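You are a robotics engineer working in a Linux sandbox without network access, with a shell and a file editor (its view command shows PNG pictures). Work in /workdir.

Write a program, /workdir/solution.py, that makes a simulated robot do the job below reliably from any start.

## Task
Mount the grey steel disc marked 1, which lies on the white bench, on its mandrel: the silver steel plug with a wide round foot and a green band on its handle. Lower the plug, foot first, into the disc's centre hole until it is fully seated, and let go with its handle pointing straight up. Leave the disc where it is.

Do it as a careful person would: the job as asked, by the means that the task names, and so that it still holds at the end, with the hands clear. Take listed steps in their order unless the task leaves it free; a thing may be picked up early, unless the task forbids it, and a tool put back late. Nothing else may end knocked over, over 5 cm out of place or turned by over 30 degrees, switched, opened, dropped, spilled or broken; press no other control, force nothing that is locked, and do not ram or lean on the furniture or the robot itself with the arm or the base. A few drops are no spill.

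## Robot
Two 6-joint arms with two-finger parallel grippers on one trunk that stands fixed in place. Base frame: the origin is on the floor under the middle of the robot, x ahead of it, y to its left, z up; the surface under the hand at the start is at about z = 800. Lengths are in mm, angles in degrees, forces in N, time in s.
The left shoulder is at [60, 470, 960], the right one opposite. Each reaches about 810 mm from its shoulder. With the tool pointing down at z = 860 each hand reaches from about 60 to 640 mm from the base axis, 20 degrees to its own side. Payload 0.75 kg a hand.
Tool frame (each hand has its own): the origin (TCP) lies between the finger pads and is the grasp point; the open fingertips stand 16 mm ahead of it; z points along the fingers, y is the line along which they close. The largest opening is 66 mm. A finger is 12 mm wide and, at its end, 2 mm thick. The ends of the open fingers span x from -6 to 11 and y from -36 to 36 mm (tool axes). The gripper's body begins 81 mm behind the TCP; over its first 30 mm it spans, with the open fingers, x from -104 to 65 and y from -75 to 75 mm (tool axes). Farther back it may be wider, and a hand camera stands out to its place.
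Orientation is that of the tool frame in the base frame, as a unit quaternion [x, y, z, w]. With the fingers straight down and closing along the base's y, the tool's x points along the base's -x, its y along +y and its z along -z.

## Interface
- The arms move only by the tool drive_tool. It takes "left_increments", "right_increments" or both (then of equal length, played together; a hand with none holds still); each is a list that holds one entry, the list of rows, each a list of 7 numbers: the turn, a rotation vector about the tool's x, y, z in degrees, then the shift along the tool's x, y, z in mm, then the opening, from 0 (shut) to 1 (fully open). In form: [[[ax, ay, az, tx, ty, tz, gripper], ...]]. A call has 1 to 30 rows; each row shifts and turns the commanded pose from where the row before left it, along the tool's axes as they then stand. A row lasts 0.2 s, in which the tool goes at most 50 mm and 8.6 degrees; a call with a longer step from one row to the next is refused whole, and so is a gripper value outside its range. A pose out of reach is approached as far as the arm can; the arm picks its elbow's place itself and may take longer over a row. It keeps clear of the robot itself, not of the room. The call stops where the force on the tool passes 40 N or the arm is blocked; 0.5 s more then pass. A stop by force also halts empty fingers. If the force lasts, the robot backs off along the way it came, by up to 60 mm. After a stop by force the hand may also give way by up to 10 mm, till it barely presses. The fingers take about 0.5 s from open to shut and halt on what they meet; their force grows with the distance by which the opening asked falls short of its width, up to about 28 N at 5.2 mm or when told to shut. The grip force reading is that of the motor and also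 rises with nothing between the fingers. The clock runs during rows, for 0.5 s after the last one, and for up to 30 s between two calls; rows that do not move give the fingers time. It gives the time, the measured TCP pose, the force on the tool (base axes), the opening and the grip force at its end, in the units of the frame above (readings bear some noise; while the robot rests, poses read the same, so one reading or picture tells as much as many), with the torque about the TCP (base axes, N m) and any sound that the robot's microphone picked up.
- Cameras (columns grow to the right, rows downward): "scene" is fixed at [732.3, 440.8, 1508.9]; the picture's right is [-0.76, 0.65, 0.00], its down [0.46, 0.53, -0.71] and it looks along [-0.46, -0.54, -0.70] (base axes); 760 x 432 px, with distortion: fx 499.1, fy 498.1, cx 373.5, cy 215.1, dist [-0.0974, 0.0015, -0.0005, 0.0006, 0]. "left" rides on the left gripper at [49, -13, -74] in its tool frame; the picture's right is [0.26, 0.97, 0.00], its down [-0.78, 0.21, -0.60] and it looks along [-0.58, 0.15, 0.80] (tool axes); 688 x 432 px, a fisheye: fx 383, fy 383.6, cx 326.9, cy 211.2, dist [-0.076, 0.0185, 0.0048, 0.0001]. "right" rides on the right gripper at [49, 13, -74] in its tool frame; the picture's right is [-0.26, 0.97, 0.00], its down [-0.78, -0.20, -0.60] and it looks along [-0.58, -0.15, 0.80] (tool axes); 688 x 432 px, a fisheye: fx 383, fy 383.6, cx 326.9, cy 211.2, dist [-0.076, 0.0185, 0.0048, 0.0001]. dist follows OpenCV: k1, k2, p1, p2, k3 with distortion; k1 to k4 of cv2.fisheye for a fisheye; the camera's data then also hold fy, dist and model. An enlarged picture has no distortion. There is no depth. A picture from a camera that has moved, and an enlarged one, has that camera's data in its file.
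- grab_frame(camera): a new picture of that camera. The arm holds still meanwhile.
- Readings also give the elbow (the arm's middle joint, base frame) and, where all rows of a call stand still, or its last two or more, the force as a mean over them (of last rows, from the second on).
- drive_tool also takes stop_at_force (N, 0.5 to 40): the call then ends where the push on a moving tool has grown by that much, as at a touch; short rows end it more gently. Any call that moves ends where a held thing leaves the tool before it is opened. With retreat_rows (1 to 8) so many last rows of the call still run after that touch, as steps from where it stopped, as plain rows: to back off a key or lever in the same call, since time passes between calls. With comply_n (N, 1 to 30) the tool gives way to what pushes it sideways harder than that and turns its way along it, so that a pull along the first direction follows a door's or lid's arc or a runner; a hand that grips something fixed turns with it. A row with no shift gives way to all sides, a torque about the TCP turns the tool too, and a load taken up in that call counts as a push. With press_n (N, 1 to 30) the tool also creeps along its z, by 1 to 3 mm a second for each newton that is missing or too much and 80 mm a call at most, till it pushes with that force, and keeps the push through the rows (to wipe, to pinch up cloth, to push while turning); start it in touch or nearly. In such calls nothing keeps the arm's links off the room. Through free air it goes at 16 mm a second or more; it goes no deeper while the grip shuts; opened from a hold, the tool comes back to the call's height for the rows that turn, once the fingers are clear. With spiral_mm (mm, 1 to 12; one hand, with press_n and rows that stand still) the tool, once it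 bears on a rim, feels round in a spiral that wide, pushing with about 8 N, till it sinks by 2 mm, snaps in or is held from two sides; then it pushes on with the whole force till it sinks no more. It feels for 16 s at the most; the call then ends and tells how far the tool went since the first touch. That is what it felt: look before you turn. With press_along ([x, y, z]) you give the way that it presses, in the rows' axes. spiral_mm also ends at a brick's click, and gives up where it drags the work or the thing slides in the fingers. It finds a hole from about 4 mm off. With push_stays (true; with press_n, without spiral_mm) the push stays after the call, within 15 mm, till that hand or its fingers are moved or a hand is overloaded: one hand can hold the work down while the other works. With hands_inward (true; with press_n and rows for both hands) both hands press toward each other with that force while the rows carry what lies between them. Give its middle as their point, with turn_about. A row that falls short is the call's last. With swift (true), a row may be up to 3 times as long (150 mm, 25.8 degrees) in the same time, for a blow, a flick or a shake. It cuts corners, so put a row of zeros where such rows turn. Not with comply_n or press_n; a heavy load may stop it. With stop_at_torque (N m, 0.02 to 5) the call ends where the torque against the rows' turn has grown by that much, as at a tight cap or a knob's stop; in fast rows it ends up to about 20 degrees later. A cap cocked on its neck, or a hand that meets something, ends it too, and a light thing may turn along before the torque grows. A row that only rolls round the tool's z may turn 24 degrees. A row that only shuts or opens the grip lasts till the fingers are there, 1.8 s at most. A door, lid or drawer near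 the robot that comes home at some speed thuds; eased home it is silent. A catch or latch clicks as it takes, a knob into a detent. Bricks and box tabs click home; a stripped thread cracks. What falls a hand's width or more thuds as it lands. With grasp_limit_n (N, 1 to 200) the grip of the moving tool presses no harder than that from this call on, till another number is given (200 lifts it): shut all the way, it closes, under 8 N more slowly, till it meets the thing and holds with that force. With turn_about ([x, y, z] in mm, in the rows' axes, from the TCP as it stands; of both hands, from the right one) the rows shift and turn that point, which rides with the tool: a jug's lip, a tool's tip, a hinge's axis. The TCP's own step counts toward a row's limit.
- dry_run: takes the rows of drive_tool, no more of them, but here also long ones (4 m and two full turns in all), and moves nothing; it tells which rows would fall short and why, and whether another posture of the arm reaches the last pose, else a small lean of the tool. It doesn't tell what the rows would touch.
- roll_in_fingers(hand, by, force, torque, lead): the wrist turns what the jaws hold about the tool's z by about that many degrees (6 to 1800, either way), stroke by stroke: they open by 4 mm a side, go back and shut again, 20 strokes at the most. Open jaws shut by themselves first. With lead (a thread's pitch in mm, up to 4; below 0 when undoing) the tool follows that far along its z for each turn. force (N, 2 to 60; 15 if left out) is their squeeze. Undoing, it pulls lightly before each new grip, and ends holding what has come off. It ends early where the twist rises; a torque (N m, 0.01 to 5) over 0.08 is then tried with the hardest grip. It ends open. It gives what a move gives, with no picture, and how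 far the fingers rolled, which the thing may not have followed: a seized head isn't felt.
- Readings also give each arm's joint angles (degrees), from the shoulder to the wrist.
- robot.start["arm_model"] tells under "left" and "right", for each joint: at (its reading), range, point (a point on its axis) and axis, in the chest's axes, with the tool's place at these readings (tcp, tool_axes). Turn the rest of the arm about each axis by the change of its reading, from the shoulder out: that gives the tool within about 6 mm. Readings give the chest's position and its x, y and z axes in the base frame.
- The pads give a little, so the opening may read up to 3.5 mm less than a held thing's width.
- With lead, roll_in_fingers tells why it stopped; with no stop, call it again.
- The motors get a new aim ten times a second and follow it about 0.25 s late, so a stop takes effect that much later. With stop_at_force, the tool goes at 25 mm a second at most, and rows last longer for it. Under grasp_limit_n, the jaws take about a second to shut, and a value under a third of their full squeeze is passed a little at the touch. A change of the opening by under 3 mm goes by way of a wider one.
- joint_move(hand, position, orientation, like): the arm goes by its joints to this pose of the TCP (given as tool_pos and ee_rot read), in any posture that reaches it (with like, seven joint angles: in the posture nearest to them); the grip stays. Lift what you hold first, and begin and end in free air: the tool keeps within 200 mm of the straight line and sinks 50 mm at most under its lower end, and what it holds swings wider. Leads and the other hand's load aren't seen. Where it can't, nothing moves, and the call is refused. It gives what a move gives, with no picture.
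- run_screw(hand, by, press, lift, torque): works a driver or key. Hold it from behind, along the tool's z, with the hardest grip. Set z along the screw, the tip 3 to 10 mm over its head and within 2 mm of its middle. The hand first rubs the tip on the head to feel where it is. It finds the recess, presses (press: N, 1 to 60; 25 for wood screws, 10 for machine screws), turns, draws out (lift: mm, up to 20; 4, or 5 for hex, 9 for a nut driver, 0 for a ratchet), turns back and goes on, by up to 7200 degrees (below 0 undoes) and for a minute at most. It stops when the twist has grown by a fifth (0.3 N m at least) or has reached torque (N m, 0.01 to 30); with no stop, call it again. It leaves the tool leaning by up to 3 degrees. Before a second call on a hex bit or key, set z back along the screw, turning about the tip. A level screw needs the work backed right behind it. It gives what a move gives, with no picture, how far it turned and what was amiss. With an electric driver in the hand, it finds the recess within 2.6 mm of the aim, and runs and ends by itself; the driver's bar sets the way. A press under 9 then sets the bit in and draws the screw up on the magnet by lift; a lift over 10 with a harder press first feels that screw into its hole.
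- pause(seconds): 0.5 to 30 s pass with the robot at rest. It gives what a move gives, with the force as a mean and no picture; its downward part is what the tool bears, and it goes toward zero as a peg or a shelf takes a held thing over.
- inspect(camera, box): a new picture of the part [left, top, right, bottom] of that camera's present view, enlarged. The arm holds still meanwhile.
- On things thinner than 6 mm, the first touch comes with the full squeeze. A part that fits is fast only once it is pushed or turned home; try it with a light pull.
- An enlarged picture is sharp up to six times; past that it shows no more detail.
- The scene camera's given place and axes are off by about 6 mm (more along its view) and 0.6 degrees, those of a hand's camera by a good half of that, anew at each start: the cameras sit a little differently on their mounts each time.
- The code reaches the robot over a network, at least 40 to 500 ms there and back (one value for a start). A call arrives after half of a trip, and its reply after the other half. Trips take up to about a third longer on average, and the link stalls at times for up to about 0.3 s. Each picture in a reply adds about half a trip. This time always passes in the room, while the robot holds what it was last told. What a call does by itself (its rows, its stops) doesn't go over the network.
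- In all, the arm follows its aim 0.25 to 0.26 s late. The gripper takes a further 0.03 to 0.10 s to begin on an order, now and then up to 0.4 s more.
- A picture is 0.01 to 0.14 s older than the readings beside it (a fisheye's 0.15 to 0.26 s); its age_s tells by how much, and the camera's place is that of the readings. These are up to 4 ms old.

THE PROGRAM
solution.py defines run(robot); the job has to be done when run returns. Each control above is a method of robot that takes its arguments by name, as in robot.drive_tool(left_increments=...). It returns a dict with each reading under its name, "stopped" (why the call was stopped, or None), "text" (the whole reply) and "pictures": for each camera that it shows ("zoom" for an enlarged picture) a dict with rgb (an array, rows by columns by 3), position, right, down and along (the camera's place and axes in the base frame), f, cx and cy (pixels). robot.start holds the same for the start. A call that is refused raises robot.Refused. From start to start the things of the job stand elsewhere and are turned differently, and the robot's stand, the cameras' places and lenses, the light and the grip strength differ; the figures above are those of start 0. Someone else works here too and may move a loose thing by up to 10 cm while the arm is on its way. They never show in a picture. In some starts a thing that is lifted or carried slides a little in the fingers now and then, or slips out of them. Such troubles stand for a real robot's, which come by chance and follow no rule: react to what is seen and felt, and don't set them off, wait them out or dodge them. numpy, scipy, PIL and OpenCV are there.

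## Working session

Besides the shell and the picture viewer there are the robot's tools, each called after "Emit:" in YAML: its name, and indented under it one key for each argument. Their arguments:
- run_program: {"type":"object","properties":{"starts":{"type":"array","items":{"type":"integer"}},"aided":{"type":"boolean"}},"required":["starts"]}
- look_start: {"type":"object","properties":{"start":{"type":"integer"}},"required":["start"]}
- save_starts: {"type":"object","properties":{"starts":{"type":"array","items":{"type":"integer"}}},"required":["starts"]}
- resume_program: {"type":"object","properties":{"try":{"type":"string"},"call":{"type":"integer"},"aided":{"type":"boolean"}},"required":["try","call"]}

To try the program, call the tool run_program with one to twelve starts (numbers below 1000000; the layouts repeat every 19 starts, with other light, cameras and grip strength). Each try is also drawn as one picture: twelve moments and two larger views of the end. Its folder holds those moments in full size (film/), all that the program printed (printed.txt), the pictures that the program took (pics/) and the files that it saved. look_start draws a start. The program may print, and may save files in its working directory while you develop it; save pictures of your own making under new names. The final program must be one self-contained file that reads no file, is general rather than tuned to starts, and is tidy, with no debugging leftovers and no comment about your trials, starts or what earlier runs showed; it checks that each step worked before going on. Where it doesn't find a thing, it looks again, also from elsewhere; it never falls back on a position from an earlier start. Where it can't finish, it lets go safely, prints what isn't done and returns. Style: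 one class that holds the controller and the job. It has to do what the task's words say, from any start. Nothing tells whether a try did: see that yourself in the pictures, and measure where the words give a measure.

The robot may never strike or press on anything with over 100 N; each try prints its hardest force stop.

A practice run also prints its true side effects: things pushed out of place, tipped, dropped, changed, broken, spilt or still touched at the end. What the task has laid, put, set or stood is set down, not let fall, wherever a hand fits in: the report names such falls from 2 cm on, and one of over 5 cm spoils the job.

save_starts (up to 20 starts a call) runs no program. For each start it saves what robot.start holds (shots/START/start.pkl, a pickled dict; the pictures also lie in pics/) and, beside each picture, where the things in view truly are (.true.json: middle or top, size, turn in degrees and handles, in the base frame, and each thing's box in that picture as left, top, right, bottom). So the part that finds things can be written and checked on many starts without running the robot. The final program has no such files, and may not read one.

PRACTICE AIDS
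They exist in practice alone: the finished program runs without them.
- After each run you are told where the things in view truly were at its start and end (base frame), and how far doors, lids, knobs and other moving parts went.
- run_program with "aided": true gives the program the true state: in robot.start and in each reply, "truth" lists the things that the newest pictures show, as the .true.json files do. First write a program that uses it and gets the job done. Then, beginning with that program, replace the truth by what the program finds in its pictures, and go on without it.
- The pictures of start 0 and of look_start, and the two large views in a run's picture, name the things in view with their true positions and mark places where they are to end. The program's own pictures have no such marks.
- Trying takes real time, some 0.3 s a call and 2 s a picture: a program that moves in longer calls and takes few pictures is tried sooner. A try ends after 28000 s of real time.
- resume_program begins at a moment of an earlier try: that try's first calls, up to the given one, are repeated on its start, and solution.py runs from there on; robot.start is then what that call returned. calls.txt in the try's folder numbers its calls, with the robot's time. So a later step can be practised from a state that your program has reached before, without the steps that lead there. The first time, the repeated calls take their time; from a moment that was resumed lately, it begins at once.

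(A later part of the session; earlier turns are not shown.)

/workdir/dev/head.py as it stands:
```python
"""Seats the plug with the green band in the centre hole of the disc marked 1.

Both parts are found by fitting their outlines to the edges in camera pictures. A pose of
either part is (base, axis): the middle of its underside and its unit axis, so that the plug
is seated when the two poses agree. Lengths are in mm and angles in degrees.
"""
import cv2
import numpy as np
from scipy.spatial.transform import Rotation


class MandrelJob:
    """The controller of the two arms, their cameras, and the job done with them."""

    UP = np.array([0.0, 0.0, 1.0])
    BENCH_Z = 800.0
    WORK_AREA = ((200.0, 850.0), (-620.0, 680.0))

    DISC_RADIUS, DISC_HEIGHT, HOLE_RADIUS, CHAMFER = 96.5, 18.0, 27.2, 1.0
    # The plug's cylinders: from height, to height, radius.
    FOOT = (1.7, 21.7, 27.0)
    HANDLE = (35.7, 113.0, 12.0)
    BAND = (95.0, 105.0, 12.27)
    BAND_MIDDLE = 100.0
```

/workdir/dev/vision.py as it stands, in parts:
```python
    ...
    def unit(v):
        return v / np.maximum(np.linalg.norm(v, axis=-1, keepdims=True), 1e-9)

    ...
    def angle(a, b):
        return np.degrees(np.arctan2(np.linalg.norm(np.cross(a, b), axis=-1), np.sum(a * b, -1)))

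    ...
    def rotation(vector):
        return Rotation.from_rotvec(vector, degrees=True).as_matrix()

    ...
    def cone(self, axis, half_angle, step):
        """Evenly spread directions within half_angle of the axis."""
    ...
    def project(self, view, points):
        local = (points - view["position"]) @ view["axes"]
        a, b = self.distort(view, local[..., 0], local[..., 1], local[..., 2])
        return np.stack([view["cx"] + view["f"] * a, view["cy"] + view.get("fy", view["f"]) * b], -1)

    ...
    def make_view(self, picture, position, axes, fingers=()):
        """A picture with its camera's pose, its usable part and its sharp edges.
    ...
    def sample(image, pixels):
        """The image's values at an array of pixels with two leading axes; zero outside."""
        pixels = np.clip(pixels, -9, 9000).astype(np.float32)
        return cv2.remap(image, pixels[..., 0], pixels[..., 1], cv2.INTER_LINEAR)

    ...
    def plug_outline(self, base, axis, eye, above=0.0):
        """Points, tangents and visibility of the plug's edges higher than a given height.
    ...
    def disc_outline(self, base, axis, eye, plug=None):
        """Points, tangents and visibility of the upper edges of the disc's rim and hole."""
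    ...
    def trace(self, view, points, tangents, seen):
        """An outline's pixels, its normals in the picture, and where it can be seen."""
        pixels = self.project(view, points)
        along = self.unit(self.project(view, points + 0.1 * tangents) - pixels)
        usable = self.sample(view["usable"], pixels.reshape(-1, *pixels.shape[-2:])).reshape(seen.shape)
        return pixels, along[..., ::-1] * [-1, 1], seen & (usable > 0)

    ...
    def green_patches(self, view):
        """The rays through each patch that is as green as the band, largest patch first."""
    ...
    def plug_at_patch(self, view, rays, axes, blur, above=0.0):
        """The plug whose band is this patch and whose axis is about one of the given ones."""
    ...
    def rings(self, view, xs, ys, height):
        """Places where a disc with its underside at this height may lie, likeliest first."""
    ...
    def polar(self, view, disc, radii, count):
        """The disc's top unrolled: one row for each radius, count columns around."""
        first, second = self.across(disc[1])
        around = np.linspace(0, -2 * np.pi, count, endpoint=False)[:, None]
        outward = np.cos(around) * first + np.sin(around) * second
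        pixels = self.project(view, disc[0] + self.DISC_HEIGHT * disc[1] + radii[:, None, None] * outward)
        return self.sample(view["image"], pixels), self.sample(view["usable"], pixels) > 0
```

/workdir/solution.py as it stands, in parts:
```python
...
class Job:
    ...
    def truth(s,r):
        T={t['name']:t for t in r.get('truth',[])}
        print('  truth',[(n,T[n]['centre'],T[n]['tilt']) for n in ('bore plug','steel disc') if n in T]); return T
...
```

View /tmp/m.png

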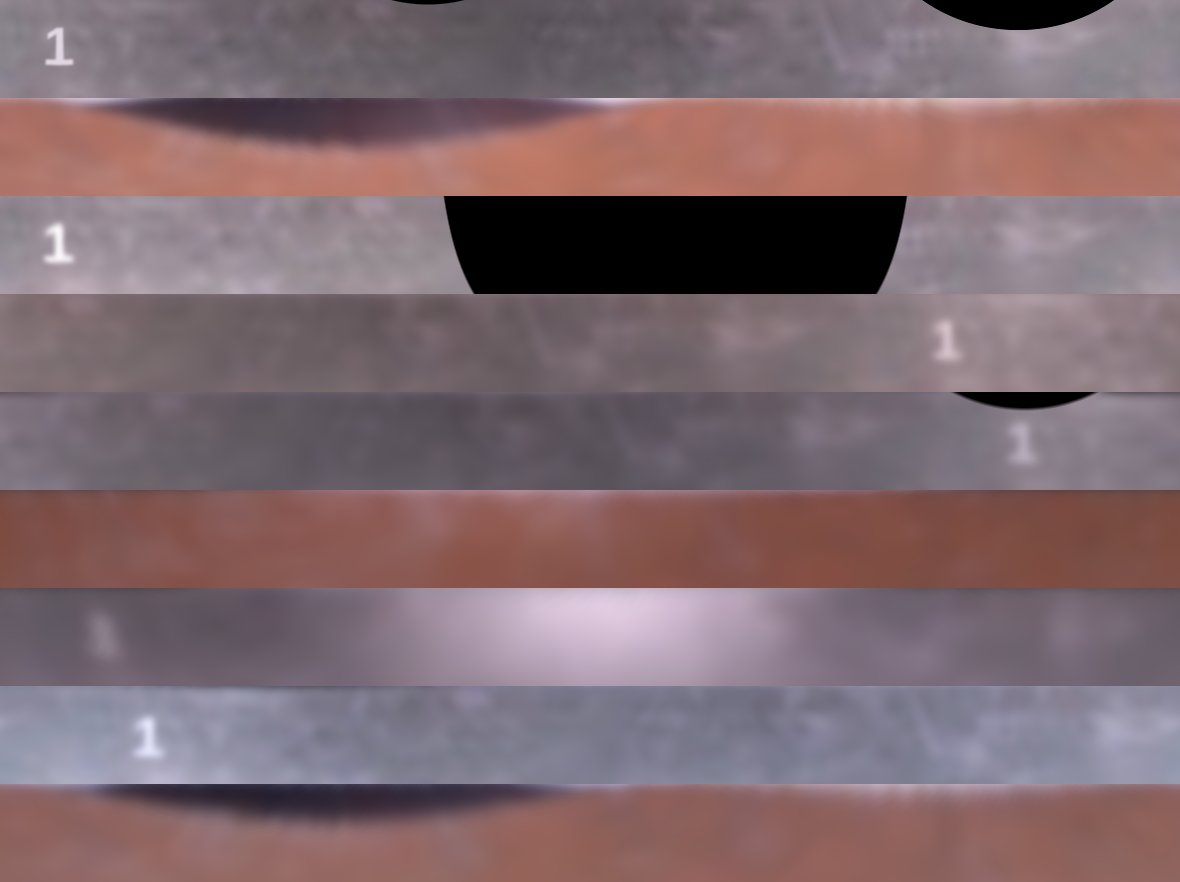

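```bash
cd /workdir; cat >> dev/head.py <<'E'

    HANDS = ("left", "right")
    JOINTS = [0, 1, 3, 4, 5, 6]
    ROW_TIME = 0.2
    OPENING = 66.0
    # How far a joint's command leads the joint after turning down (first row) and up (second).
    FRICTION_LEAD = np.array([[-0.2, -2.0, -0.55, -0.3, -0.45, -0.25], [0.2, 0.65, 0.6, 0.3, 0.45, 0.25]])
    # How far the plug's weight drags each joint, for each metre of its lever.
    PLUG_SAG = np.array([0.0, 2.7, 0.5, 0.5, 0.5, 0.5])
    EASY_STRETCH, MOST_STRETCH = 0.935, 0.985
    TRAVEL_Z = 980.0
    LEAST_TILT, MOST_SEATING_TILT = 15, 25

    def __init__(self, robot):
        self.robot = robot
        self.now = dict(robot.start)
        self.arms = {hand: self.arm_model(hand) for hand in self.HANDS}
        self.command = {hand: self.read_pose(hand) for hand in self.HANDS}
        self.opening = {hand: 1.0 for hand in self.HANDS}
        self.lead = {hand: self.FRICTION_LEAD.copy() for hand in self.HANDS}
        # What the cameras have shown of the error in each hand's readings.
        self.twist = {hand: np.eye(3) for hand in self.HANDS}
        self.rise = {hand: 0.0 for hand in self.HANDS}
        self.disc = None
        self.plug = None
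        self.holder = None
        self.hold = None
E
cat > dev/motion.py <<'E'

    # ---------------------------------------------------------------- arms

    def arm_model(self, hand):
        model = self.robot.start["arm_model"][hand]
        chest, axes = np.array(self.now["chest position"]), np.array(self.now["chest axes"])
        points = chest + np.array(model["point"])[self.JOINTS] @ axes
        tcp = chest + np.array(model["tcp"]) @ axes
        return {"at": np.array(model["at"])[self.JOINTS],
                "range": np.array(model["range"])[self.JOINTS],
                "points": points,
                "axes": self.unit(np.array(model["axis"])[self.JOINTS] @ axes),
                "tcp": tcp,
                "tool": Rotation.from_matrix((np.array(model["tool_axes"]) @ axes).T).as_matrix(),
                "shoulder": points[1],
                "length": np.linalg.norm(points[2] - points[1]) + np.linalg.norm(points[4] - points[2]),
                "hand length": np.linalg.norm(tcp - points[4])}

    def forward(self, hand, joints):
        """The tool's position and axes at these joint angles, and its Jacobian for a degree."""
        arm = self.arms[hand]
        turn, shift, axes, points = np.eye(3), np.zeros(3), [], []
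        for axis, point, change in zip(arm["axes"], arm["points"], np.radians(joints - arm["at"])):
            axes.append(turn @ axis)
            points.append(turn @ point + shift)
            turn = turn @ cv2.Rodrigues(axis * change)[0]
            shift = points[-1] - turn @ point
        tcp, axes = turn @ arm["tcp"] + shift, np.array(axes)
        jacobian = np.hstack([np.cross(axes, tcp - points), arm["hand length"] * axes]).T
        return tcp, turn @ arm["tool"], np.radians(jacobian)

    def inverse(self, hand, position, axes, joints):
        """The joint angles near the given ones that come closest to a pose."""
        low, high = self.arms[hand]["range"].T
        low = np.maximum(low, [-180, -180, 18, -180, -180, -180])
        for _ in range(60):
            tcp, tool, jacobian = self.forward(hand, joints)
            turn = Rotation.from_matrix(axes @ tool.T).as_rotvec()
            error = np.concatenate([position - tcp, self.arms[hand]["hand length"] * turn])
            step = np.linalg.solve(jacobian.T @ jacobian + 0.02 * np.eye(6), jacobian.T @ error)
            joints = np.clip(joints + step * 10 / max(10, np.abs(step).max()), low, high)
            if np.abs(error).max() < 0.05:
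                break
        return joints

    def read_pose(self, hand):
        return (np.array(self.now[hand + "_tool_pos"]),
                Rotation.from_quat(self.now[hand + "_ee_rot"]).as_matrix())

    def read_joints(self, hand):
        return self.inverse(hand, *self.read_pose(hand), np.array(self.now[hand + "_joint angles"])[self.JOINTS])

    def pose(self, hand):
        """The tool's pose, corrected by what its camera has shown."""
        position, axes = self.read_pose(hand)
        return position + self.rise[hand] * self.UP, axes @ self.twist[hand]

    def call(self, control, **arguments):
        try:
            reply = getattr(self.robot, control)(**arguments)
        except self.robot.Refused as refusal:
            raise RuntimeError(f"{control} was refused: {refusal}") from None
        self.now.update({name: value for name, value in reply.items() if name.startswith(self.HANDS)})
        return reply

    def drive(self, hand, poses):
        """Commands the poses, one a row."""
        rows, after = [], []
        position, axes = self.command[hand]
        for goal, goal_axes in poses:
            turn = Rotation.from_matrix(axes.T @ goal_axes).as_rotvec(degrees=True)
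            parts = int(max(np.linalg.norm(goal - position) / 48, np.linalg.norm(turn) / 8.4)) + 1
            shift = (goal - position) / parts
            for _ in range(parts):
                rows.append([*map(float, turn / parts), *map(float, shift @ axes), self.opening[hand]])
                position, axes = position + shift, axes @ self.rotation(turn / parts)
                after.append((position, axes))
        for first in range(0, len(rows), 30):
            reply = self.call("drive_tool", **{hand + "_increments": [rows[first:first + 30]]})
            self.command[hand] = after[first:first + 30][-1]
            if reply["stopped"]:
                self.command[hand] = self.read_pose(hand)
                raise RuntimeError(reply["stopped"])

    def sag(self, hand, joints):
        """The extra lead that each joint needs to bear the plug."""
        if hand != self.holder:
            return np.zeros(6)
        return self.PLUG_SAG * np.degrees(self.forward(hand, joints)[2][2]) / 1000

    def move(self, hand, position, axes, speed=180.0, touching=False):
        """Moves the tool in a straight line and returns how far from the goal it came to rest.

        Each joint's command leads it by the amount that its friction takes in the direction
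        it turns; the amounts are learnt from the moves through free air.
        """
        start, start_axes = self.pose(hand)
        turn = Rotation.from_matrix(start_axes.T @ axes).as_rotvec(degrees=True)
        count = int(max(np.linalg.norm(position - start) / speed, np.linalg.norm(turn) / 30) / self.ROW_TIME) + 1
        shares = np.linspace(0, 1, count + 1)[1:]
        if count > 2:
            shares = np.array([0.3 / count, *shares[:-1], 1 - 0.3 / count, 1])
        first = joints = turned_at = self.read_joints(hand)
        lead = self.inverse(hand, *self.command[hand], joints) - joints
        ways, runs, poses = np.zeros(6), np.zeros(6), []
        for share in [*shares, 1, 1]:
            joints = self.inverse(hand, start + share * (position - start) - self.rise[hand] * self.UP,
                                  start_axes @ self.rotation(share * turn) @ self.twist[hand].T, joints)
            change = np.where(np.abs(joints - turned_at) > 0.05, joints - turned_at, 0)
            runs = np.where(change * ways < 0, 0, runs) + np.abs(change)
            ways, turned_at = np.where(change != 0, np.sign(change), ways), turned_at + change
            wanted = np.where(ways > 0, self.lead[hand][1], self.lead[hand][0]) + self.sag(hand, joints)
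            lead = lead + np.clip(np.where(ways != 0, wanted - lead, 0), -2, 2)
            poses.append(self.forward(hand, joints + lead)[:2])
        self.drive(hand, poses)
        if not touching:
            self.learn_lead(hand, first, joints, ways, runs)
        return self.pose(hand)[0] - position

    def learn_lead(self, hand, first, goal, ways, runs):
        """Adjusts each joint's lead by what it fell short in a move through free air."""
        reached, lead = self.read_joints(hand), self.lead[hand]
        usual = np.diff(self.FRICTION_LEAD, axis=0)[0]
        for k in np.nonzero(ways)[0]:
            side, short = int(ways[k] > 0), goal[k] - reached[k]
            if runs[k] > 2:
                lead[side, k] += short
                lead[1 - side, k] += 0.5 * short
            elif abs(short) > 0.04:
                lead[side, k] += short * (0.7 if abs(reached[k] - first[k]) > 0.08 else 1.0)
            width = np.clip(lead[1, k] - lead[0, k], 0.4 * usual[k], 2 * usual[k])
            lead[1 - side, k] = lead[side, k] - ways[k] * width

    def settle(self, hand, position, axes, speed=180.0, within=2.0):
        """Moves to a pose and corrects until the readings agree with it."""
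        for _ in range(3):
            if np.linalg.norm(self.move(hand, position, axes, speed)) < within:
                break

    def grip(self, hand, opening):
        self.opening[hand] = opening
        self.drive(hand, [self.command[hand]] * 5)

    def bearing(self, hand, point):
        """The level direction from the shoulder to a point."""
        return self.unit((point - self.arms[hand]["shoulder"]) * [1, 1, 0])

    def leaning(self, hand, point, tilt):
        """Tool axes with the fingers down and leant outward by the tilt, the camera behind them."""
        out = self.bearing(hand, point)
        side = np.cross(self.UP, out)
        return self.rotation(-tilt * side) @ np.column_stack([-out, side, -self.UP])

    def stretch(self, hand, position, axes):
        """The share of the arm's length that a pose takes."""
        arm = self.arms[hand]
        return np.linalg.norm(position - arm["hand length"] * axes[:, 2] - arm["shoulder"]) / arm["length"]

    def tilt_for(self, hand, base):
        """The least tilt of the tool with which the hand lifts a plug standing there, or None."""
        tilts = np.arange(self.LEAST_TILT, 71, 5)
        lifted = base + 100 * self.UP
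        stretches = np.array([self.stretch(hand, lifted, self.leaning(hand, base, tilt)) for tilt in tilts])
        if stretches.min() > self.MOST_STRETCH:
            return None
        return int(tilts[np.argmax(stretches <= max(self.EASY_STRETCH, stretches.min()))])

    def nearer_hand(self, point):
        return min(self.HANDS, key=lambda hand: np.linalg.norm(point - self.arms[hand]["shoulder"]))

    def withdraw(self, hand):
        """Draws the empty hand back along its fingers and up to the height for travelling."""
        position, axes = self.pose(hand)
        if position[2] < self.TRAVEL_Z - 25:
            self.move(hand, position - 60 * axes[:, 2], axes, 100)
            position = self.pose(hand)[0] - 20 * self.bearing(hand, position)
            self.move(hand, np.array([*position[:2], max(position[2], self.TRAVEL_Z)]), axes)

    def park(self, hand):
        """Brings the empty hand to its own side, clear of the work."""
        shoulder = self.arms[hand]["shoulder"]
        place = shoulder + [240, -80 * np.sign(shoulder[1]), 110]
        if np.linalg.norm(self.pose(hand)[0] - place) > 40:
            self.withdraw(hand)
            self.move(hand, place, self.leaning(hand, place, 0), 220)

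    def travel(self, hand, position, axes):
        """Brings the empty, open hand to a pose above the work, the other hand out of its way."""
        self.park(self.HANDS[hand == "left"])
        self.withdraw(hand)
        self.opening[hand] = 1.0
        self.move(hand, position, axes, 220)
E
cat > dev/job.py <<'E'

    def shows_mark(self, view, disc):
        """How well the best match on the disc's face agrees with the figure 1, from 0 to 1."""
        face, usable = self.polar(view, disc, np.arange(90, 60, -0.4), 1180)
        face, usable = (np.hstack([part, part[:, :60]]) for part in (face.mean(2), usable))
        figure = np.zeros((56, 48), np.float32)
        for stroke in (((25, 11), (25, 44)), ((24, 11), (13, 18)), ((12, 44), (36, 44))):
            cv2.line(figure, *stroke, 1.0, 5)
        match = cv2.matchTemplate(face, cv2.GaussianBlur(figure, (0, 0), 1.8), cv2.TM_CCOEFF_NORMED)
        whole = cv2.matchTemplate(np.float32(usable), np.ones_like(figure), cv2.TM_CCORR) > figure.size - 1
        return float(np.max(np.nan_to_num(match) * whole))

    def is_grey(self, view, disc):
        face, usable = self.polar(view, disc, np.arange(45.0, 80, 5), 90)
        colour = np.median(face[usable], axis=0) if usable.any() else np.array([1.0, 0, 0])
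        return colour.min() > 0.72 * colour.max()

    # ---------------------------------------------------------------- looking

    def view_of(self, camera, picture):
        position = np.array(picture["position"])
        axes = np.column_stack([picture["right"], picture["down"], picture["along"]])
        if camera == "scene":
            return self.make_view(picture, position, axes)
        (read, read_axes), (tcp, tool) = self.read_pose(camera), self.pose(camera)
        half = self.now[camera + "_width"] / 2
        finger = np.array([[x, half + y, z] for xs, ys, z in (((-8, 13), (-1, 5), 18), ((-22, 24), (-1, 44), -38))
                           for x in xs for y in ys])
        fingers = [tcp + (finger * [1, side, 1]) @ tool.T for side in (-1, 1)]
        return self.make_view(picture, tcp + tool @ read_axes.T @ (position - read),
                              tool @ read_axes.T @ axes, fingers)

    def look(self, camera):
        return self.view_of(camera, self.call("grab_frame", camera=camera)["pictures"][camera])

    def enlarge(self, camera, box):
        height, width = self.robot.start["pictures"][camera]["rgb"].shape[:2]
        left, top = (int(np.clip(value, 0, most - 40)) for value, most in zip(box[:2], (width, height)))
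        box = [left, top, int(np.clip(box[2], left + 40, width)), int(np.clip(box[3], top + 40, height))]
        return self.view_of(camera, self.call("inspect", camera=camera, box=box)["pictures"]["zoom"])

    def enlarge_around(self, camera, view, point, radius):
        middle = self.project(view, point)
        half = radius * view["f"] / np.linalg.norm(point - view["position"])
        return self.enlarge(camera, [*(middle - half), *(middle + half)])

    def level(self, hand, pose, height):
        """Corrects the hand's readings by a thing seen at this pose that stands upright at that height."""
        position, axes = self.pose(hand)
        swing = self.swing(pose[1], self.UP)
        base = position + swing @ (pose[0] - position)
        self.twist[hand] = self.twist[hand] @ axes.T @ swing @ axes
        self.rise[hand] += height - base[2]
        return np.array([base[0], base[1], height]), self.UP

    def in_work_area(self, point):
        return (all(low <= value <= high for value, (low, high) in zip(point, self.WORK_AREA))
                and -50 < point[2] - self.BENCH_Z < 170)

    def plug_in(self, view, near=None, above=0.0):
        """The plug's pose in a view, or None. An axis near the given one is tried first."""
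        patches = self.green_patches(view)
        trials = [(self.cone(self.UP if near is None else near, 11, 1.2), 1.0), (self.cone(self.UP, 112, 3.5), 2.5)]
        best = None
        for axes, blur in trials:
            for rays in patches[:4]:
                pose, hits, share = self.plug_at_patch(view, rays, axes, blur, above)
                if hits >= 60 and share >= 0.5 and self.in_work_area(pose[0]):
                    if best is None or hits * share > best[1] * best[2]:
                        best = pose, hits, share
            if best is not None and best[2] >= 0.7:
                break
        return best and best[0]

    def discs_in(self, view, xs, ys, spread, plug=None):
        """The poses of the grey discs in a view whose middles lie within these bounds."""
        def outline(base, axis, eye):
            return self.disc_outline(base, axis, eye, plug)

        fits = [self.fit(view, outline, (place, self.UP), 9, spread) for place in self.rings(view, xs, ys, self.BENCH_Z)]
        fits.sort(key=lambda found: -found[1] * found[2])
        return [pose for pose, hits, share in fits if hits >= 45 and share >= 0.55 and self.is_grey(view, pose)]

    def search_views(self):
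        """Pictures of the bench from one place after another."""
        yield "scene", self.look("scene")
        for hand in self.HANDS:
            if self.pose(hand)[0][2] > self.TRAVEL_Z - 30:
                yield hand, self.look(hand)
        for x, y, z in ((300, 60, 1080), (290, 250, 1080), (400, 130, 1020), (210, 130, 1050), (340, 420, 1080)):
            for hand in self.HANDS:
                place = np.array([x, y * np.sign(self.arms[hand]["shoulder"][1]), z])
                self.travel(hand, place, np.diag([-1.0, 1.0, -1.0]))
                yield hand, self.look(hand)
        for hand in self.HANDS:
            self.park(hand)
        yield "scene", self.look("scene")

    def find_disc(self):
        """Looks for the grey disc that is marked 1."""
        for camera, view in self.search_views():
            spread = (20, 8, 0.7) if camera == "scene" else (20, 20, 4)
            for disc in self.discs_in(view, *self.WORK_AREA, spread):
                if self.tilt_for(self.nearer_hand(disc[0]), disc[0]) is None:
                    continue
                close = self.enlarge_around(camera, view, disc[0], 1.15 * self.DISC_RADIUS)
                disc = self.fit(close, self.disc_outline, disc, 6, spread)[0]
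                if self.shows_mark(close, disc) > 0.72:
                    if camera != "scene":
                        disc = self.level(camera, disc, self.BENCH_Z)
                    self.disc = np.array([*disc[0][:2], self.BENCH_Z])
                    self.bench_view = view
                    return
        raise RuntimeError("the disc marked 1 is not to be seen")

    def find_plug(self):
        """Looks for the plug, however it stands or lies."""
        for camera, view in self.search_views():
            plug = self.plug_in(view) if camera != "scene" else None
            for rays in self.green_patches(view):
                sight = self.unit(rays.mean(0))
                place = view["position"] + sight * (self.BENCH_Z + 60 - view["position"][2]) / min(sight[2], -0.01)
                if plug is None and self.in_work_area(place):
                    plug = self.plug_in(self.enlarge_around(camera, view, place, 125))
            if plug is not None:
                self.plug = plug
                return
        raise RuntimeError("the plug is not to be seen")

    def stands(self, plug):
        return self.angle(plug[1], self.UP) < 12

    def see_standing(self, hand):
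        """The standing plug's base by the hand's camera, which also levels the hand's readings."""
        self.plug = self.plug_in(self.look(hand))
        if self.plug is None:
            raise RuntimeError("the plug is not where it was")
        if not self.stands(self.plug):
            raise RuntimeError("the plug does not stand")
        if np.linalg.norm((self.plug[0] - self.disc)[:2]) > self.DISC_RADIUS + 20:
            self.plug = self.level(hand, self.plug, self.BENCH_Z)
        return self.plug

    def held_plug(self):
        """The pose of the plug in the fingers, from how it was last seen to sit in them."""
        position, axes = self.pose(self.holder)
        return position + axes @ self.hold[0], axes @ self.hold[1]

    def holds_plug(self, hand):
        return self.opening[hand] == 0 and 17 < self.now[hand + "_width"] < 30

    def see_held(self, above=0.0):
        """Measures how the plug sits in the fingers and returns the picture."""
        hand = self.holder
        if not self.holds_plug(hand):
            raise RuntimeError("the plug has left the fingers")
        view = self.enlarge(hand, [90, 0, 570, 330])
        plug = self.plug_in(view, self.held_plug()[1], above)
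        position, axes = self.pose(hand)
        if plug is None or np.linalg.norm(np.cross(position - plug[0], plug[1])) > 25:
            raise RuntimeError("the plug is not to be seen in the fingers")
        self.hold = (plug[0] - position) @ axes, plug[1] @ axes
        return view

    def see_disc(self, hand, view, plug):
        """The disc's pose in a hand's picture, which also levels the hand's readings."""
        bounds = [(value - 130, value + 130) for value in self.disc[:2]]
        discs = self.discs_in(view, *bounds, (20, 8, 2), plug)
        if not discs:
            return None
        self.disc = self.level(hand, discs[0], self.BENCH_Z)[0]
        return discs[0]

    # ---------------------------------------------------------------- the job

    def pick(self, hand, tilt):
        """Grips the standing plug by its handle and lifts it."""
        height = 62 + 0.8 * max(0, tilt - 35)
        base = self.plug[0]
        axes = self.leaning(hand, base, tilt)
        place = base - (75 + 1.2 * tilt) * self.bearing(hand, base)
        self.travel(hand, np.array([*place[:2], self.TRAVEL_Z]), axes)
        for back in (80, 0, 0, 0):
            before = base
            base, axis = self.see_standing(hand)
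            if np.linalg.norm((base - before)[:2]) > 45:
                raise RuntimeError("the plug stands elsewhere")
            axes = self.swing(self.UP, axis) @ self.leaning(hand, base, tilt)
            place = base + height * axis - back * axes[:, 2]
            position, tool = self.pose(hand)
            if np.all(np.abs((place - position) @ tool) < [2.5, 2.5, 4]) and self.angle(tool[:, 1], axes[:, 1]) < 3:
                break
            self.move(hand, place, axes, 120 if back else 70)
        self.grip(hand, 0.0)
        if not self.holds_plug(hand):
            raise RuntimeError("the fingers missed the handle")
        position, axes = self.pose(hand)
        self.holder, self.hold, self.plug = hand, ((base - position) @ axes, axis @ axes), None
        self.settle(hand, position + 25 * axis, axes, 50, 5)

    def bring(self, base, speed, touching=False, within=None):
        """Moves the held plug, upright, to have its base there; returns how far off it came to rest."""
        hand = self.holder
        (position, axes), plug = self.pose(hand), self.held_plug()
        turn = self.swing(plug[1], self.UP)
        if np.linalg.norm((base - plug[0])[:2]) > 20:
            turn = self.swing(self.bearing(hand, plug[0]), self.bearing(hand, base)) @ turn
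        goal = base + turn @ (position - plug[0]), turn @ axes
        if within:
            self.settle(hand, *goal, speed, within)
        else:
            self.move(hand, *goal, speed, touching)
        return self.held_plug()[0] - base

    def carry(self, place):
        """Carries the plug to above a place, no higher than it takes to clear the disc."""
        self.see_held()
        start = self.held_plug()[0]
        path = start + np.linspace(0, 1, 30)[:, None] * (place - start)
        crosses = np.linalg.norm((path - self.disc)[:, :2], axis=1).min() < self.DISC_RADIUS + self.FOOT[2] + 25
        height = self.BENCH_Z + 25 + crosses * self.DISC_HEIGHT
        if start[2] < height - 6:
            self.bring(np.array([*start[:2], height]), 50, within=6)
        self.bring(np.array([*place[:2], height]), 80)

    def let_go(self):
        hand, self.plug = self.holder, self.held_plug()
        self.grip(hand, 1.0)
        self.holder = None
        self.withdraw(hand)

    def set_down(self):
        """Lowers the plug until what is under it bears it, and lets go."""
        base = self.held_plug()[0]
        for height in self.BENCH_Z - np.array([14, 24, 34]):
            if self.bring(np.array([*base[:2], height]), 25, touching=True)[2] > 9:
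                return self.let_go()
        self.bring(base, 50)
        raise RuntimeError("nothing bears the plug here")

    def handover_place(self, hand, start):
        """A free place on the bench where this hand can stand the plug for the hand that seats it."""
        seater, view = self.nearer_hand(self.disc), self.bench_view
        gx, gy = np.meshgrid(*(np.arange(low, high, 5.0) for low, high in self.WORK_AREA))
        bench = np.dstack([gx, gy, np.full_like(gx, self.BENCH_Z)])
        pixels = self.project(view, bench)
        grey = self.sample(view["image"], pixels).mean(2) * self.sample(view["usable"], pixels)
        from_disc = np.hypot(gx - self.disc[0], gy - self.disc[1])
        white = np.percentile(grey[np.abs(from_disc - self.DISC_RADIUS - 40) < 15], 70)
        free = (grey > 0.7 * white) & (from_disc > self.DISC_RADIUS + 10)
        free = cv2.morphologyEx(np.uint8(free), cv2.MORPH_CLOSE, np.ones((3, 3))) | (np.hypot(gx - start[0], gy - start[1]) < 40)
        room = 5 * cv2.distanceTransform(np.uint8(free), cv2.DIST_L2, 5)
        reach = {arm: np.linalg.norm((bench - self.arms[arm]["shoulder"])[..., :2], axis=2) for arm in self.HANDS}
        cost = (np.maximum(reach[seater], 560) + 0.6 * np.maximum(reach[hand], 600)
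                + 0.05 * np.hypot(gx - start[0], gy - start[1]) + 4 * np.maximum(70 - room, 0))
        return bench[np.unravel_index(cost.argmin(), cost.shape)]

    def centre_over_hole(self):
        """Brings the foot square over the hole, a little above it."""
        hand = self.holder
        for _ in range(8):
            view = self.see_held(above=5)
            if self.see_disc(hand, view, self.held_plug()) is None:
                raise RuntimeError("the disc is not under the plug")
            base, axis = self.held_plug()
            off, gap = np.linalg.norm((base - self.disc)[:2]), base[2] - self.disc[2] - self.DISC_HEIGHT
            if off < 1.2 and gap < 12 and self.angle(axis, self.UP) < 0.8:
                return
            self.bring(self.disc + (self.DISC_HEIGHT + (7 if off < 30 else 22)) * self.UP, 40, within=1.5)

    def seat(self):
        """Lowers the held plug into the hole and lets go once it is at the bottom."""
        self.carry(self.disc)
        for _ in range(4):
            self.centre_over_hole()
            self.bring(self.disc + 4 * self.UP, 20, touching=True)
            if self.held_plug()[0][2] < self.disc[2] + self.DISC_HEIGHT - 5:
                self.bring(self.disc - 16 * self.UP, 20, touching=True)
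            self.see_disc(self.holder, self.see_held(above=23), self.held_plug())
            base = self.held_plug()[0]
            if base[2] < self.disc[2] + 2.5:
                return self.let_go()
            self.bring(np.array([*base[:2], self.disc[2] + self.DISC_HEIGHT + 8]), 30, touching=True)
        raise RuntimeError("the plug does not go into the hole")

    def is_seated(self):
        """Looks, with the hand clear, whether the plug stands upright at the bottom of the hole."""
        hand = self.nearer_hand(self.disc)
        place = self.disc - 150 * self.bearing(hand, self.disc)
        self.travel(hand, np.array([*place[:2], self.TRAVEL_Z - 20]), self.leaning(hand, self.disc, 15))
        view = self.look(hand)
        view = self.enlarge_around(hand, view, self.disc + 40 * self.UP, 120)
        self.plug = plug = self.plug_in(view, above=20)
        disc = plug and self.see_disc(hand, view, plug)
        if disc is None:
            raise RuntimeError("the plug and the disc are not to be seen together")
        depth = (plug[0] - disc[0]) @ disc[1]
        off = np.linalg.norm(np.cross(plug[0] - disc[0], disc[1]))
        print(f"The foot is {depth:.1f} mm above the bottom, {off:.1f} mm off centre "
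              f"and leans by {self.angle(plug[1], disc[1]):.1f} degrees.")
        return depth < 2.5 and off < 4 and self.angle(plug[1], disc[1]) < 3

    def step(self):
        """Does the next thing that the state of the work calls for; True once the job is done."""
        if self.holder and not self.holds_plug(self.holder):
            self.holder = None
        for hand in self.HANDS:
            if hand != self.holder and self.opening[hand] < 1:
                self.grip(hand, 1.0)
                self.withdraw(hand)
        if self.disc is None:
            self.find_disc()
        seater = self.nearer_hand(self.disc)
        seating_tilt = self.tilt_for(seater, self.disc)
        if self.holder is None:
            if self.plug is None:
                self.find_plug()
            if np.linalg.norm((self.plug[0] - self.disc)[:2]) < 30 and self.is_seated():
                return True
            if not self.stands(self.plug):
                self.plug = None
                raise RuntimeError("the plug lies")
            tilt = self.tilt_for(seater, self.plug[0])
            if tilt is not None and tilt <= max(seating_tilt, self.MOST_SEATING_TILT):
                self.pick(seater, max(tilt, seating_tilt))
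            else:
                hand = self.nearer_hand(self.plug[0])
                tilts = [self.tilt_for(hand, place) for place in (self.plug[0], self.handover_place(hand, self.plug[0]))]
                if None in tilts:
                    raise RuntimeError("the plug is out of reach")
                self.pick(hand, max(tilts))
        tilt = self.angle(-self.pose(self.holder)[1][:, 2], self.held_plug()[1])
        if self.holder == seater and tilt < max(seating_tilt, self.MOST_SEATING_TILT) + 4:
            self.seat()
        else:
            self.carry(self.handover_place(self.holder, self.held_plug()[0]))
            self.see_held()
            self.set_down()
        return False

    def run(self):
        for _ in range(12):
            try:
                if self.step():
                    for hand in self.HANDS:
                        self.park(hand)
                    print("Done: the plug is seated in the disc marked 1.")
                    return
            except RuntimeError as trouble:
                print(f"Trouble: {trouble}.")
        print("Not done: the plug is not seated in the disc.")
E
cat > dev/tail.py <<'E'


def run(robot):
    MandrelJob(robot).run()
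E
cat > dev/debug.py <<'E'


import pickle, time
np.set_printoptions(precision=1, suppress=True, linewidth=200)
class Dev(MandrelJob):
    log=[]; moves=[]; n=0; t=0; truth={}; ncall=0
    def call(self, control, **k):
        prev={a:b for a,b in self.now.items() if a.startswith(self.HANDS)}
        r=super().call(control, **k); self.ncall+=1
        self.t=r.get('t') or self.t
        self.log.append((control,k,r,prev))
        if 'truth' in r: self.truth={t['name']:t for t in r['truth']}
        if 'short' in r.get('text','') : print('   TEXT',r['text'].splitlines()[-1])
        return r
    def tr(self):
        return ' '.join(f"{n[:4]}={self.truth[n]['centre']}/{self.truth[n]['tilt']}" for n in ('bore plug','steel disc') if n in self.truth)
    def move(self,hand,position,axes,speed=180.0,touching=False):
        q0=self.read_joints(hand); p0=self.pose(hand)[0]
        e=super().move(hand,position,axes,speed,touching)
        q1=self.read_joints(hand); qc=self.inverse(hand,*self.command[hand],q1)
        er=Rotation.from_matrix(self.pose(hand)[1]@axes.T).as_rotvec(degrees=True)
        print(f' c{self.ncall} t={self.t} mv {hand[0]} {position} d={np.linalg.norm(position-p0):.0f} err {e} {er} lead {qc-q1} q3,5={q1[2]:.0f},{q1[4]:.0f} F{self.now[hand+"_ft_force"]} w{self.now[hand+"_width"]}', 'T' if touching else '')
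        return e
    def learn_lead(self,hand,first,goal,ways,runs):
        q1=self.read_joints(hand); qc=self.inverse(hand,*self.command[hand],q1)
        self.moves.append(dict(hand=hand,first=first,goal=goal,ways=ways,runs=runs,q=q1,qc=qc,held=hand==self.holder,lever=np.degrees(self.forward(hand,q1)[2][2])/1000))
        super().learn_lead(hand,first,goal,ways,runs)
    def dots(self,view,out,col):
        im=view.setdefault('dbg',view['rgb'][...,::-1].copy())
        if 'id' not in view:
            self.n+=1; view['id']=f'v{self.n:02d}_c{self.ncall}.jpg'
            im[cv2.morphologyEx(view['usable'],cv2.MORPH_GRADIENT,np.ones((2,2)))>0]=(255,128,0)
        if out is not None:
            u,n,s=self.trace(view,*out)
            for x in u[s]: cv2.circle(im,tuple(np.round(x*8).astype(int)),7,col,-1,cv2.LINE_AA,3)
        cv2.imwrite(view['id'],im); return view['id']
    def fit(self,*a,**k):
        r=super().fit(*a,**k); self.fits.append(r); return r
    fits=[]
    def q(self,pose):
        for p,h,s in self.fits:
            if p is pose: return f'{h}/{s:.2f}'
    def plug_in(self,view,*a,**k):
        self.fits=[]; t=time.process_time(); p=super().plug_in(view,*a,**k)
        name=self.dots(view,p and self.plug_outline(*p,view['position']),(0,0,255))
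        print('   plug',name,p and (p[0],np.degrees(p[1][:2]),self.q(p)),self.tr(),f'cpu {time.process_time()-t:.1f}', '' if p else sorted([(h,round(s,2)) for _,h,s in self.fits])[-2:]); return p
    def discs_in(self,view,xs,ys,spread,plug=None):
        self.fits=[]; ds=super().discs_in(view,xs,ys,spread,plug)
        name=self.dots(view,None,0)
        for d in ds: self.dots(view,self.disc_outline(*d,view['position'],plug),(0,255,255))
        print('   disc',name,[(d[0],np.degrees(d[1][:2]),self.q(d)) for d in ds],'' if ds else [(h,round(s,2)) for _,h,s in self.fits])
        if ds and plug: print('      REL',plug[0]-ds[0][0]-((plug[0]-ds[0][0])@ds[0][1])*(ds[0][1]-self.UP),np.degrees(plug[1]-ds[0][1])[:2])
        return ds
    def shows_mark(self,v,d):
        m=super().shows_mark(v,d); print('   mark',round(m,2)); return m
    def see_held(self,*a,**k):
        v=super().see_held(*a,**k); print('      hold',self.hold[0],np.degrees(self.hold[1][:2])); return v
    def pick(self,hand,tilt,*a):
        print('PICK',hand,tilt,self.plug); return super().pick(hand,tilt,*a)
    def grip(self,hand,o,*a,**k):
        super().grip(hand,o,*a,**k); print(f' c{self.ncall} grip',hand,o,self.now[hand+'_width'],self.now[hand+'_finger_force'],self.pose(hand)[0],'twist',Rotation.from_matrix(self.twist[hand]).as_rotvec(degrees=True),round(self.rise[hand],1))
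def run(robot):
    job=Dev(robot)
    try: job.run()
    finally: pickle.dump((robot.start,job.log,job.moves),open('log.pkl','wb'))
E
cat > dev/build.sh <<'E'
#!/bin/bash
cd /workdir/dev
cat head.py motion.py vision.py job.py > /workdir/solution.py
if [ "$1" = final ]; then cat tail.py >> /workdir/solution.py; else cat debug.py $@ >> /workdir/solution.py; fi
python3 -c "compile(open('/workdir/solution.py').read(),'s','exec')"
E
chmod +x dev/build.sh; dev/build.sh
```

```text
(no output)
```

Emit:
run_program:
  starts: [2]
  aided: true

```text
start 2: the program ran to its end; ended at 81 s after 62 calls; force stops 10, the hardest at 40 N; side effects: plug gauge is still touched; picture: runs/004_start2/film.png
truly, at the start (base frame, mm): bore plug middle [387.0, 9.0, 857.0], turned -124.0 degrees; bore of disc one top [558.0, 245.0, 800.0], turned -115.0 degrees; steel disc middle [558.0, 245.0, 809.0], turned -82.0 degrees
truly, at the end (base frame, mm): bore plug middle [559.0, 244.0, 875.0], turned -97.0 degrees; bore of disc one top [558.0, 245.0, 800.0], turned -115.0 degrees; steel disc middle [558.0, 245.0, 809.0], turned -82.0 degrees; rusty disc middle [850.0, 92.0, 809.0], turned -157.0 degrees; lot card middle [330.0, -630.0, 800.0]; ink pad middle [450.0, -640.0, 808.0], turned 0.0 degrees; demagnetiser switch middle [560.0, -611.0, 839.0], turned to 8.0 degrees (shut 8.0, open -8.0)
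truly, parts that move: demagnetiser switch turns from 8 (shut) to -8 (open) degrees: 8 at the start, 8 to 8 on the way, 8 at the end
 249.7, 809.6]), array([ 3.4, -1. ]), '109/0.86') bore=[560.0, 245.0, 867.0]/3 stee=[558.0, 245.0, 809.0]/0 cpu 0.1 
      hold [21.9  5.1 58. ] [-20.1   0. ]
Trouble: stopped in row 4 (left hand): the force on the tool passed its limit at 40 N (the readings are from after the stop); the commanded pose is now the measured one.
   plug v23_c52.jpg (array([559.9, 249.7, 809.7]), array([ 2.7, -1.4]), '107/0.84') bore=[560.0, 244.0, 867.0]/2 stee=[558.0, 245.0, 809.0]/0 cpu 0.1 
      hold [21.8  5.  58.1] [-19.9   0.1]
Trouble: stopped in row 4 (left hand): the force on the tool passed its limit at 40 N (the readings are from after the stop); the commanded pose is now the measured one.
   plug v24_c54.jpg (array([559.9, 249.5, 809.6]), array([ 2.2, -1.2]), '109/0.86') bore=[559.0, 244.0, 867.0]/2 stee=[558.0, 245.0, 809.0]/0 cpu 0.1 
      hold [21.7  4.8 58. ] [-19.7   0.1]
 c55 t=71.9 mv l [558.3 244.9 904.9] d=34 err [-1.6  2.3 -0.7] [0.5 0.1 0. ] lead [-0.1 -2.6 -0.7 -0.2  0.2  0. ] q3,5=82,50 F[18.3, -9.3, -12.2] w23.6 
 c56 t=73.2 mv l [558.  246.2 904.9] d=2 err [0.1 1.  0.3] [ 0.3 -0.1 -0. ] lead [-0.1  0.2 -1.1  0.1 -0.2 -0.1] q3,5=82,50 F[-11.8, 4.3, -4.9] w23.6 
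   plug v25_c57.jpg (array([561.4, 251.6, 843.2]), array([-2.2,  1. ]), '100/0.92') bore=[556.0, 249.0, 901.0]/3 stee=[558.0, 245.0, 809.0]/0 cpu 0.1 
      hold [20.3  4.9 58.6] [-17.3   0.3]
   disc v25_c57.jpg [(array([559.5, 250.3, 799.5]), array([0.3, 0.2]), '96/0.89')] 
      REL [ 1.6  1.2 43.7] [-2.5  0.8]
 c58 t=75.9 mv l [559.2 245.1 887. ] d=19 err [-1.8  1.6 -1.4] [ 0.2  0.3 -0. ] lead [-0.1  0.3 -1.5  0.   0.1 -0. ] q3,5=80,52 F[-20.8, 9.6, -7.2] w23.6 
 c59 t=77.2 mv l [559.2 245.1 887. ] d=3 err [ 0.8  0.5 -0.6] [-0.1 -0.2  0.4] lead [ 0.2  0.3 -1.7  0.1  0.2 -0. ] q3,5=79,51 F[-18.2, 9.5, -5.4] w23.6 
   plug v26_c60.jpg (array([561.2, 250.5, 824.7]), array([-0. ,  0.1]), '95/0.90') bore=[558.0, 246.0, 882.0]/1 stee=[558.0, 245.0, 809.0]/0 cpu 0.1 
      hold [19.8  4.6 58.5] [-17.5   0.4]
   disc v26_c60.jpg [(array([560.3, 250.5, 800.5]), array([-0. , -0.1]), '74/0.91')] 
      REL [ 1.  -0.  24.2] [-0.   0.1]
 c61 t=80.5 mv l [559.  245.5 865.7] d=20 err [ 1.8 -2.  12.7] [ 0.2 -1.  -0.5] lead [-0.1  1.4 -0.2 -0.3 -0.7  0.1] q3,5=80,49 F[1.9, -2.2, 14.1] w23.6 T
   plug v27_c62.jpg None bore=[559.0, 244.0, 875.0]/2 stee=[558.0, 245.0, 809.0]/0 cpu 0.3 [(48, 0.92), (48, 0.92)]
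Trouble: the plug is not to be seen in the fingers.
Not done: the plug is not seated in the disc.
```

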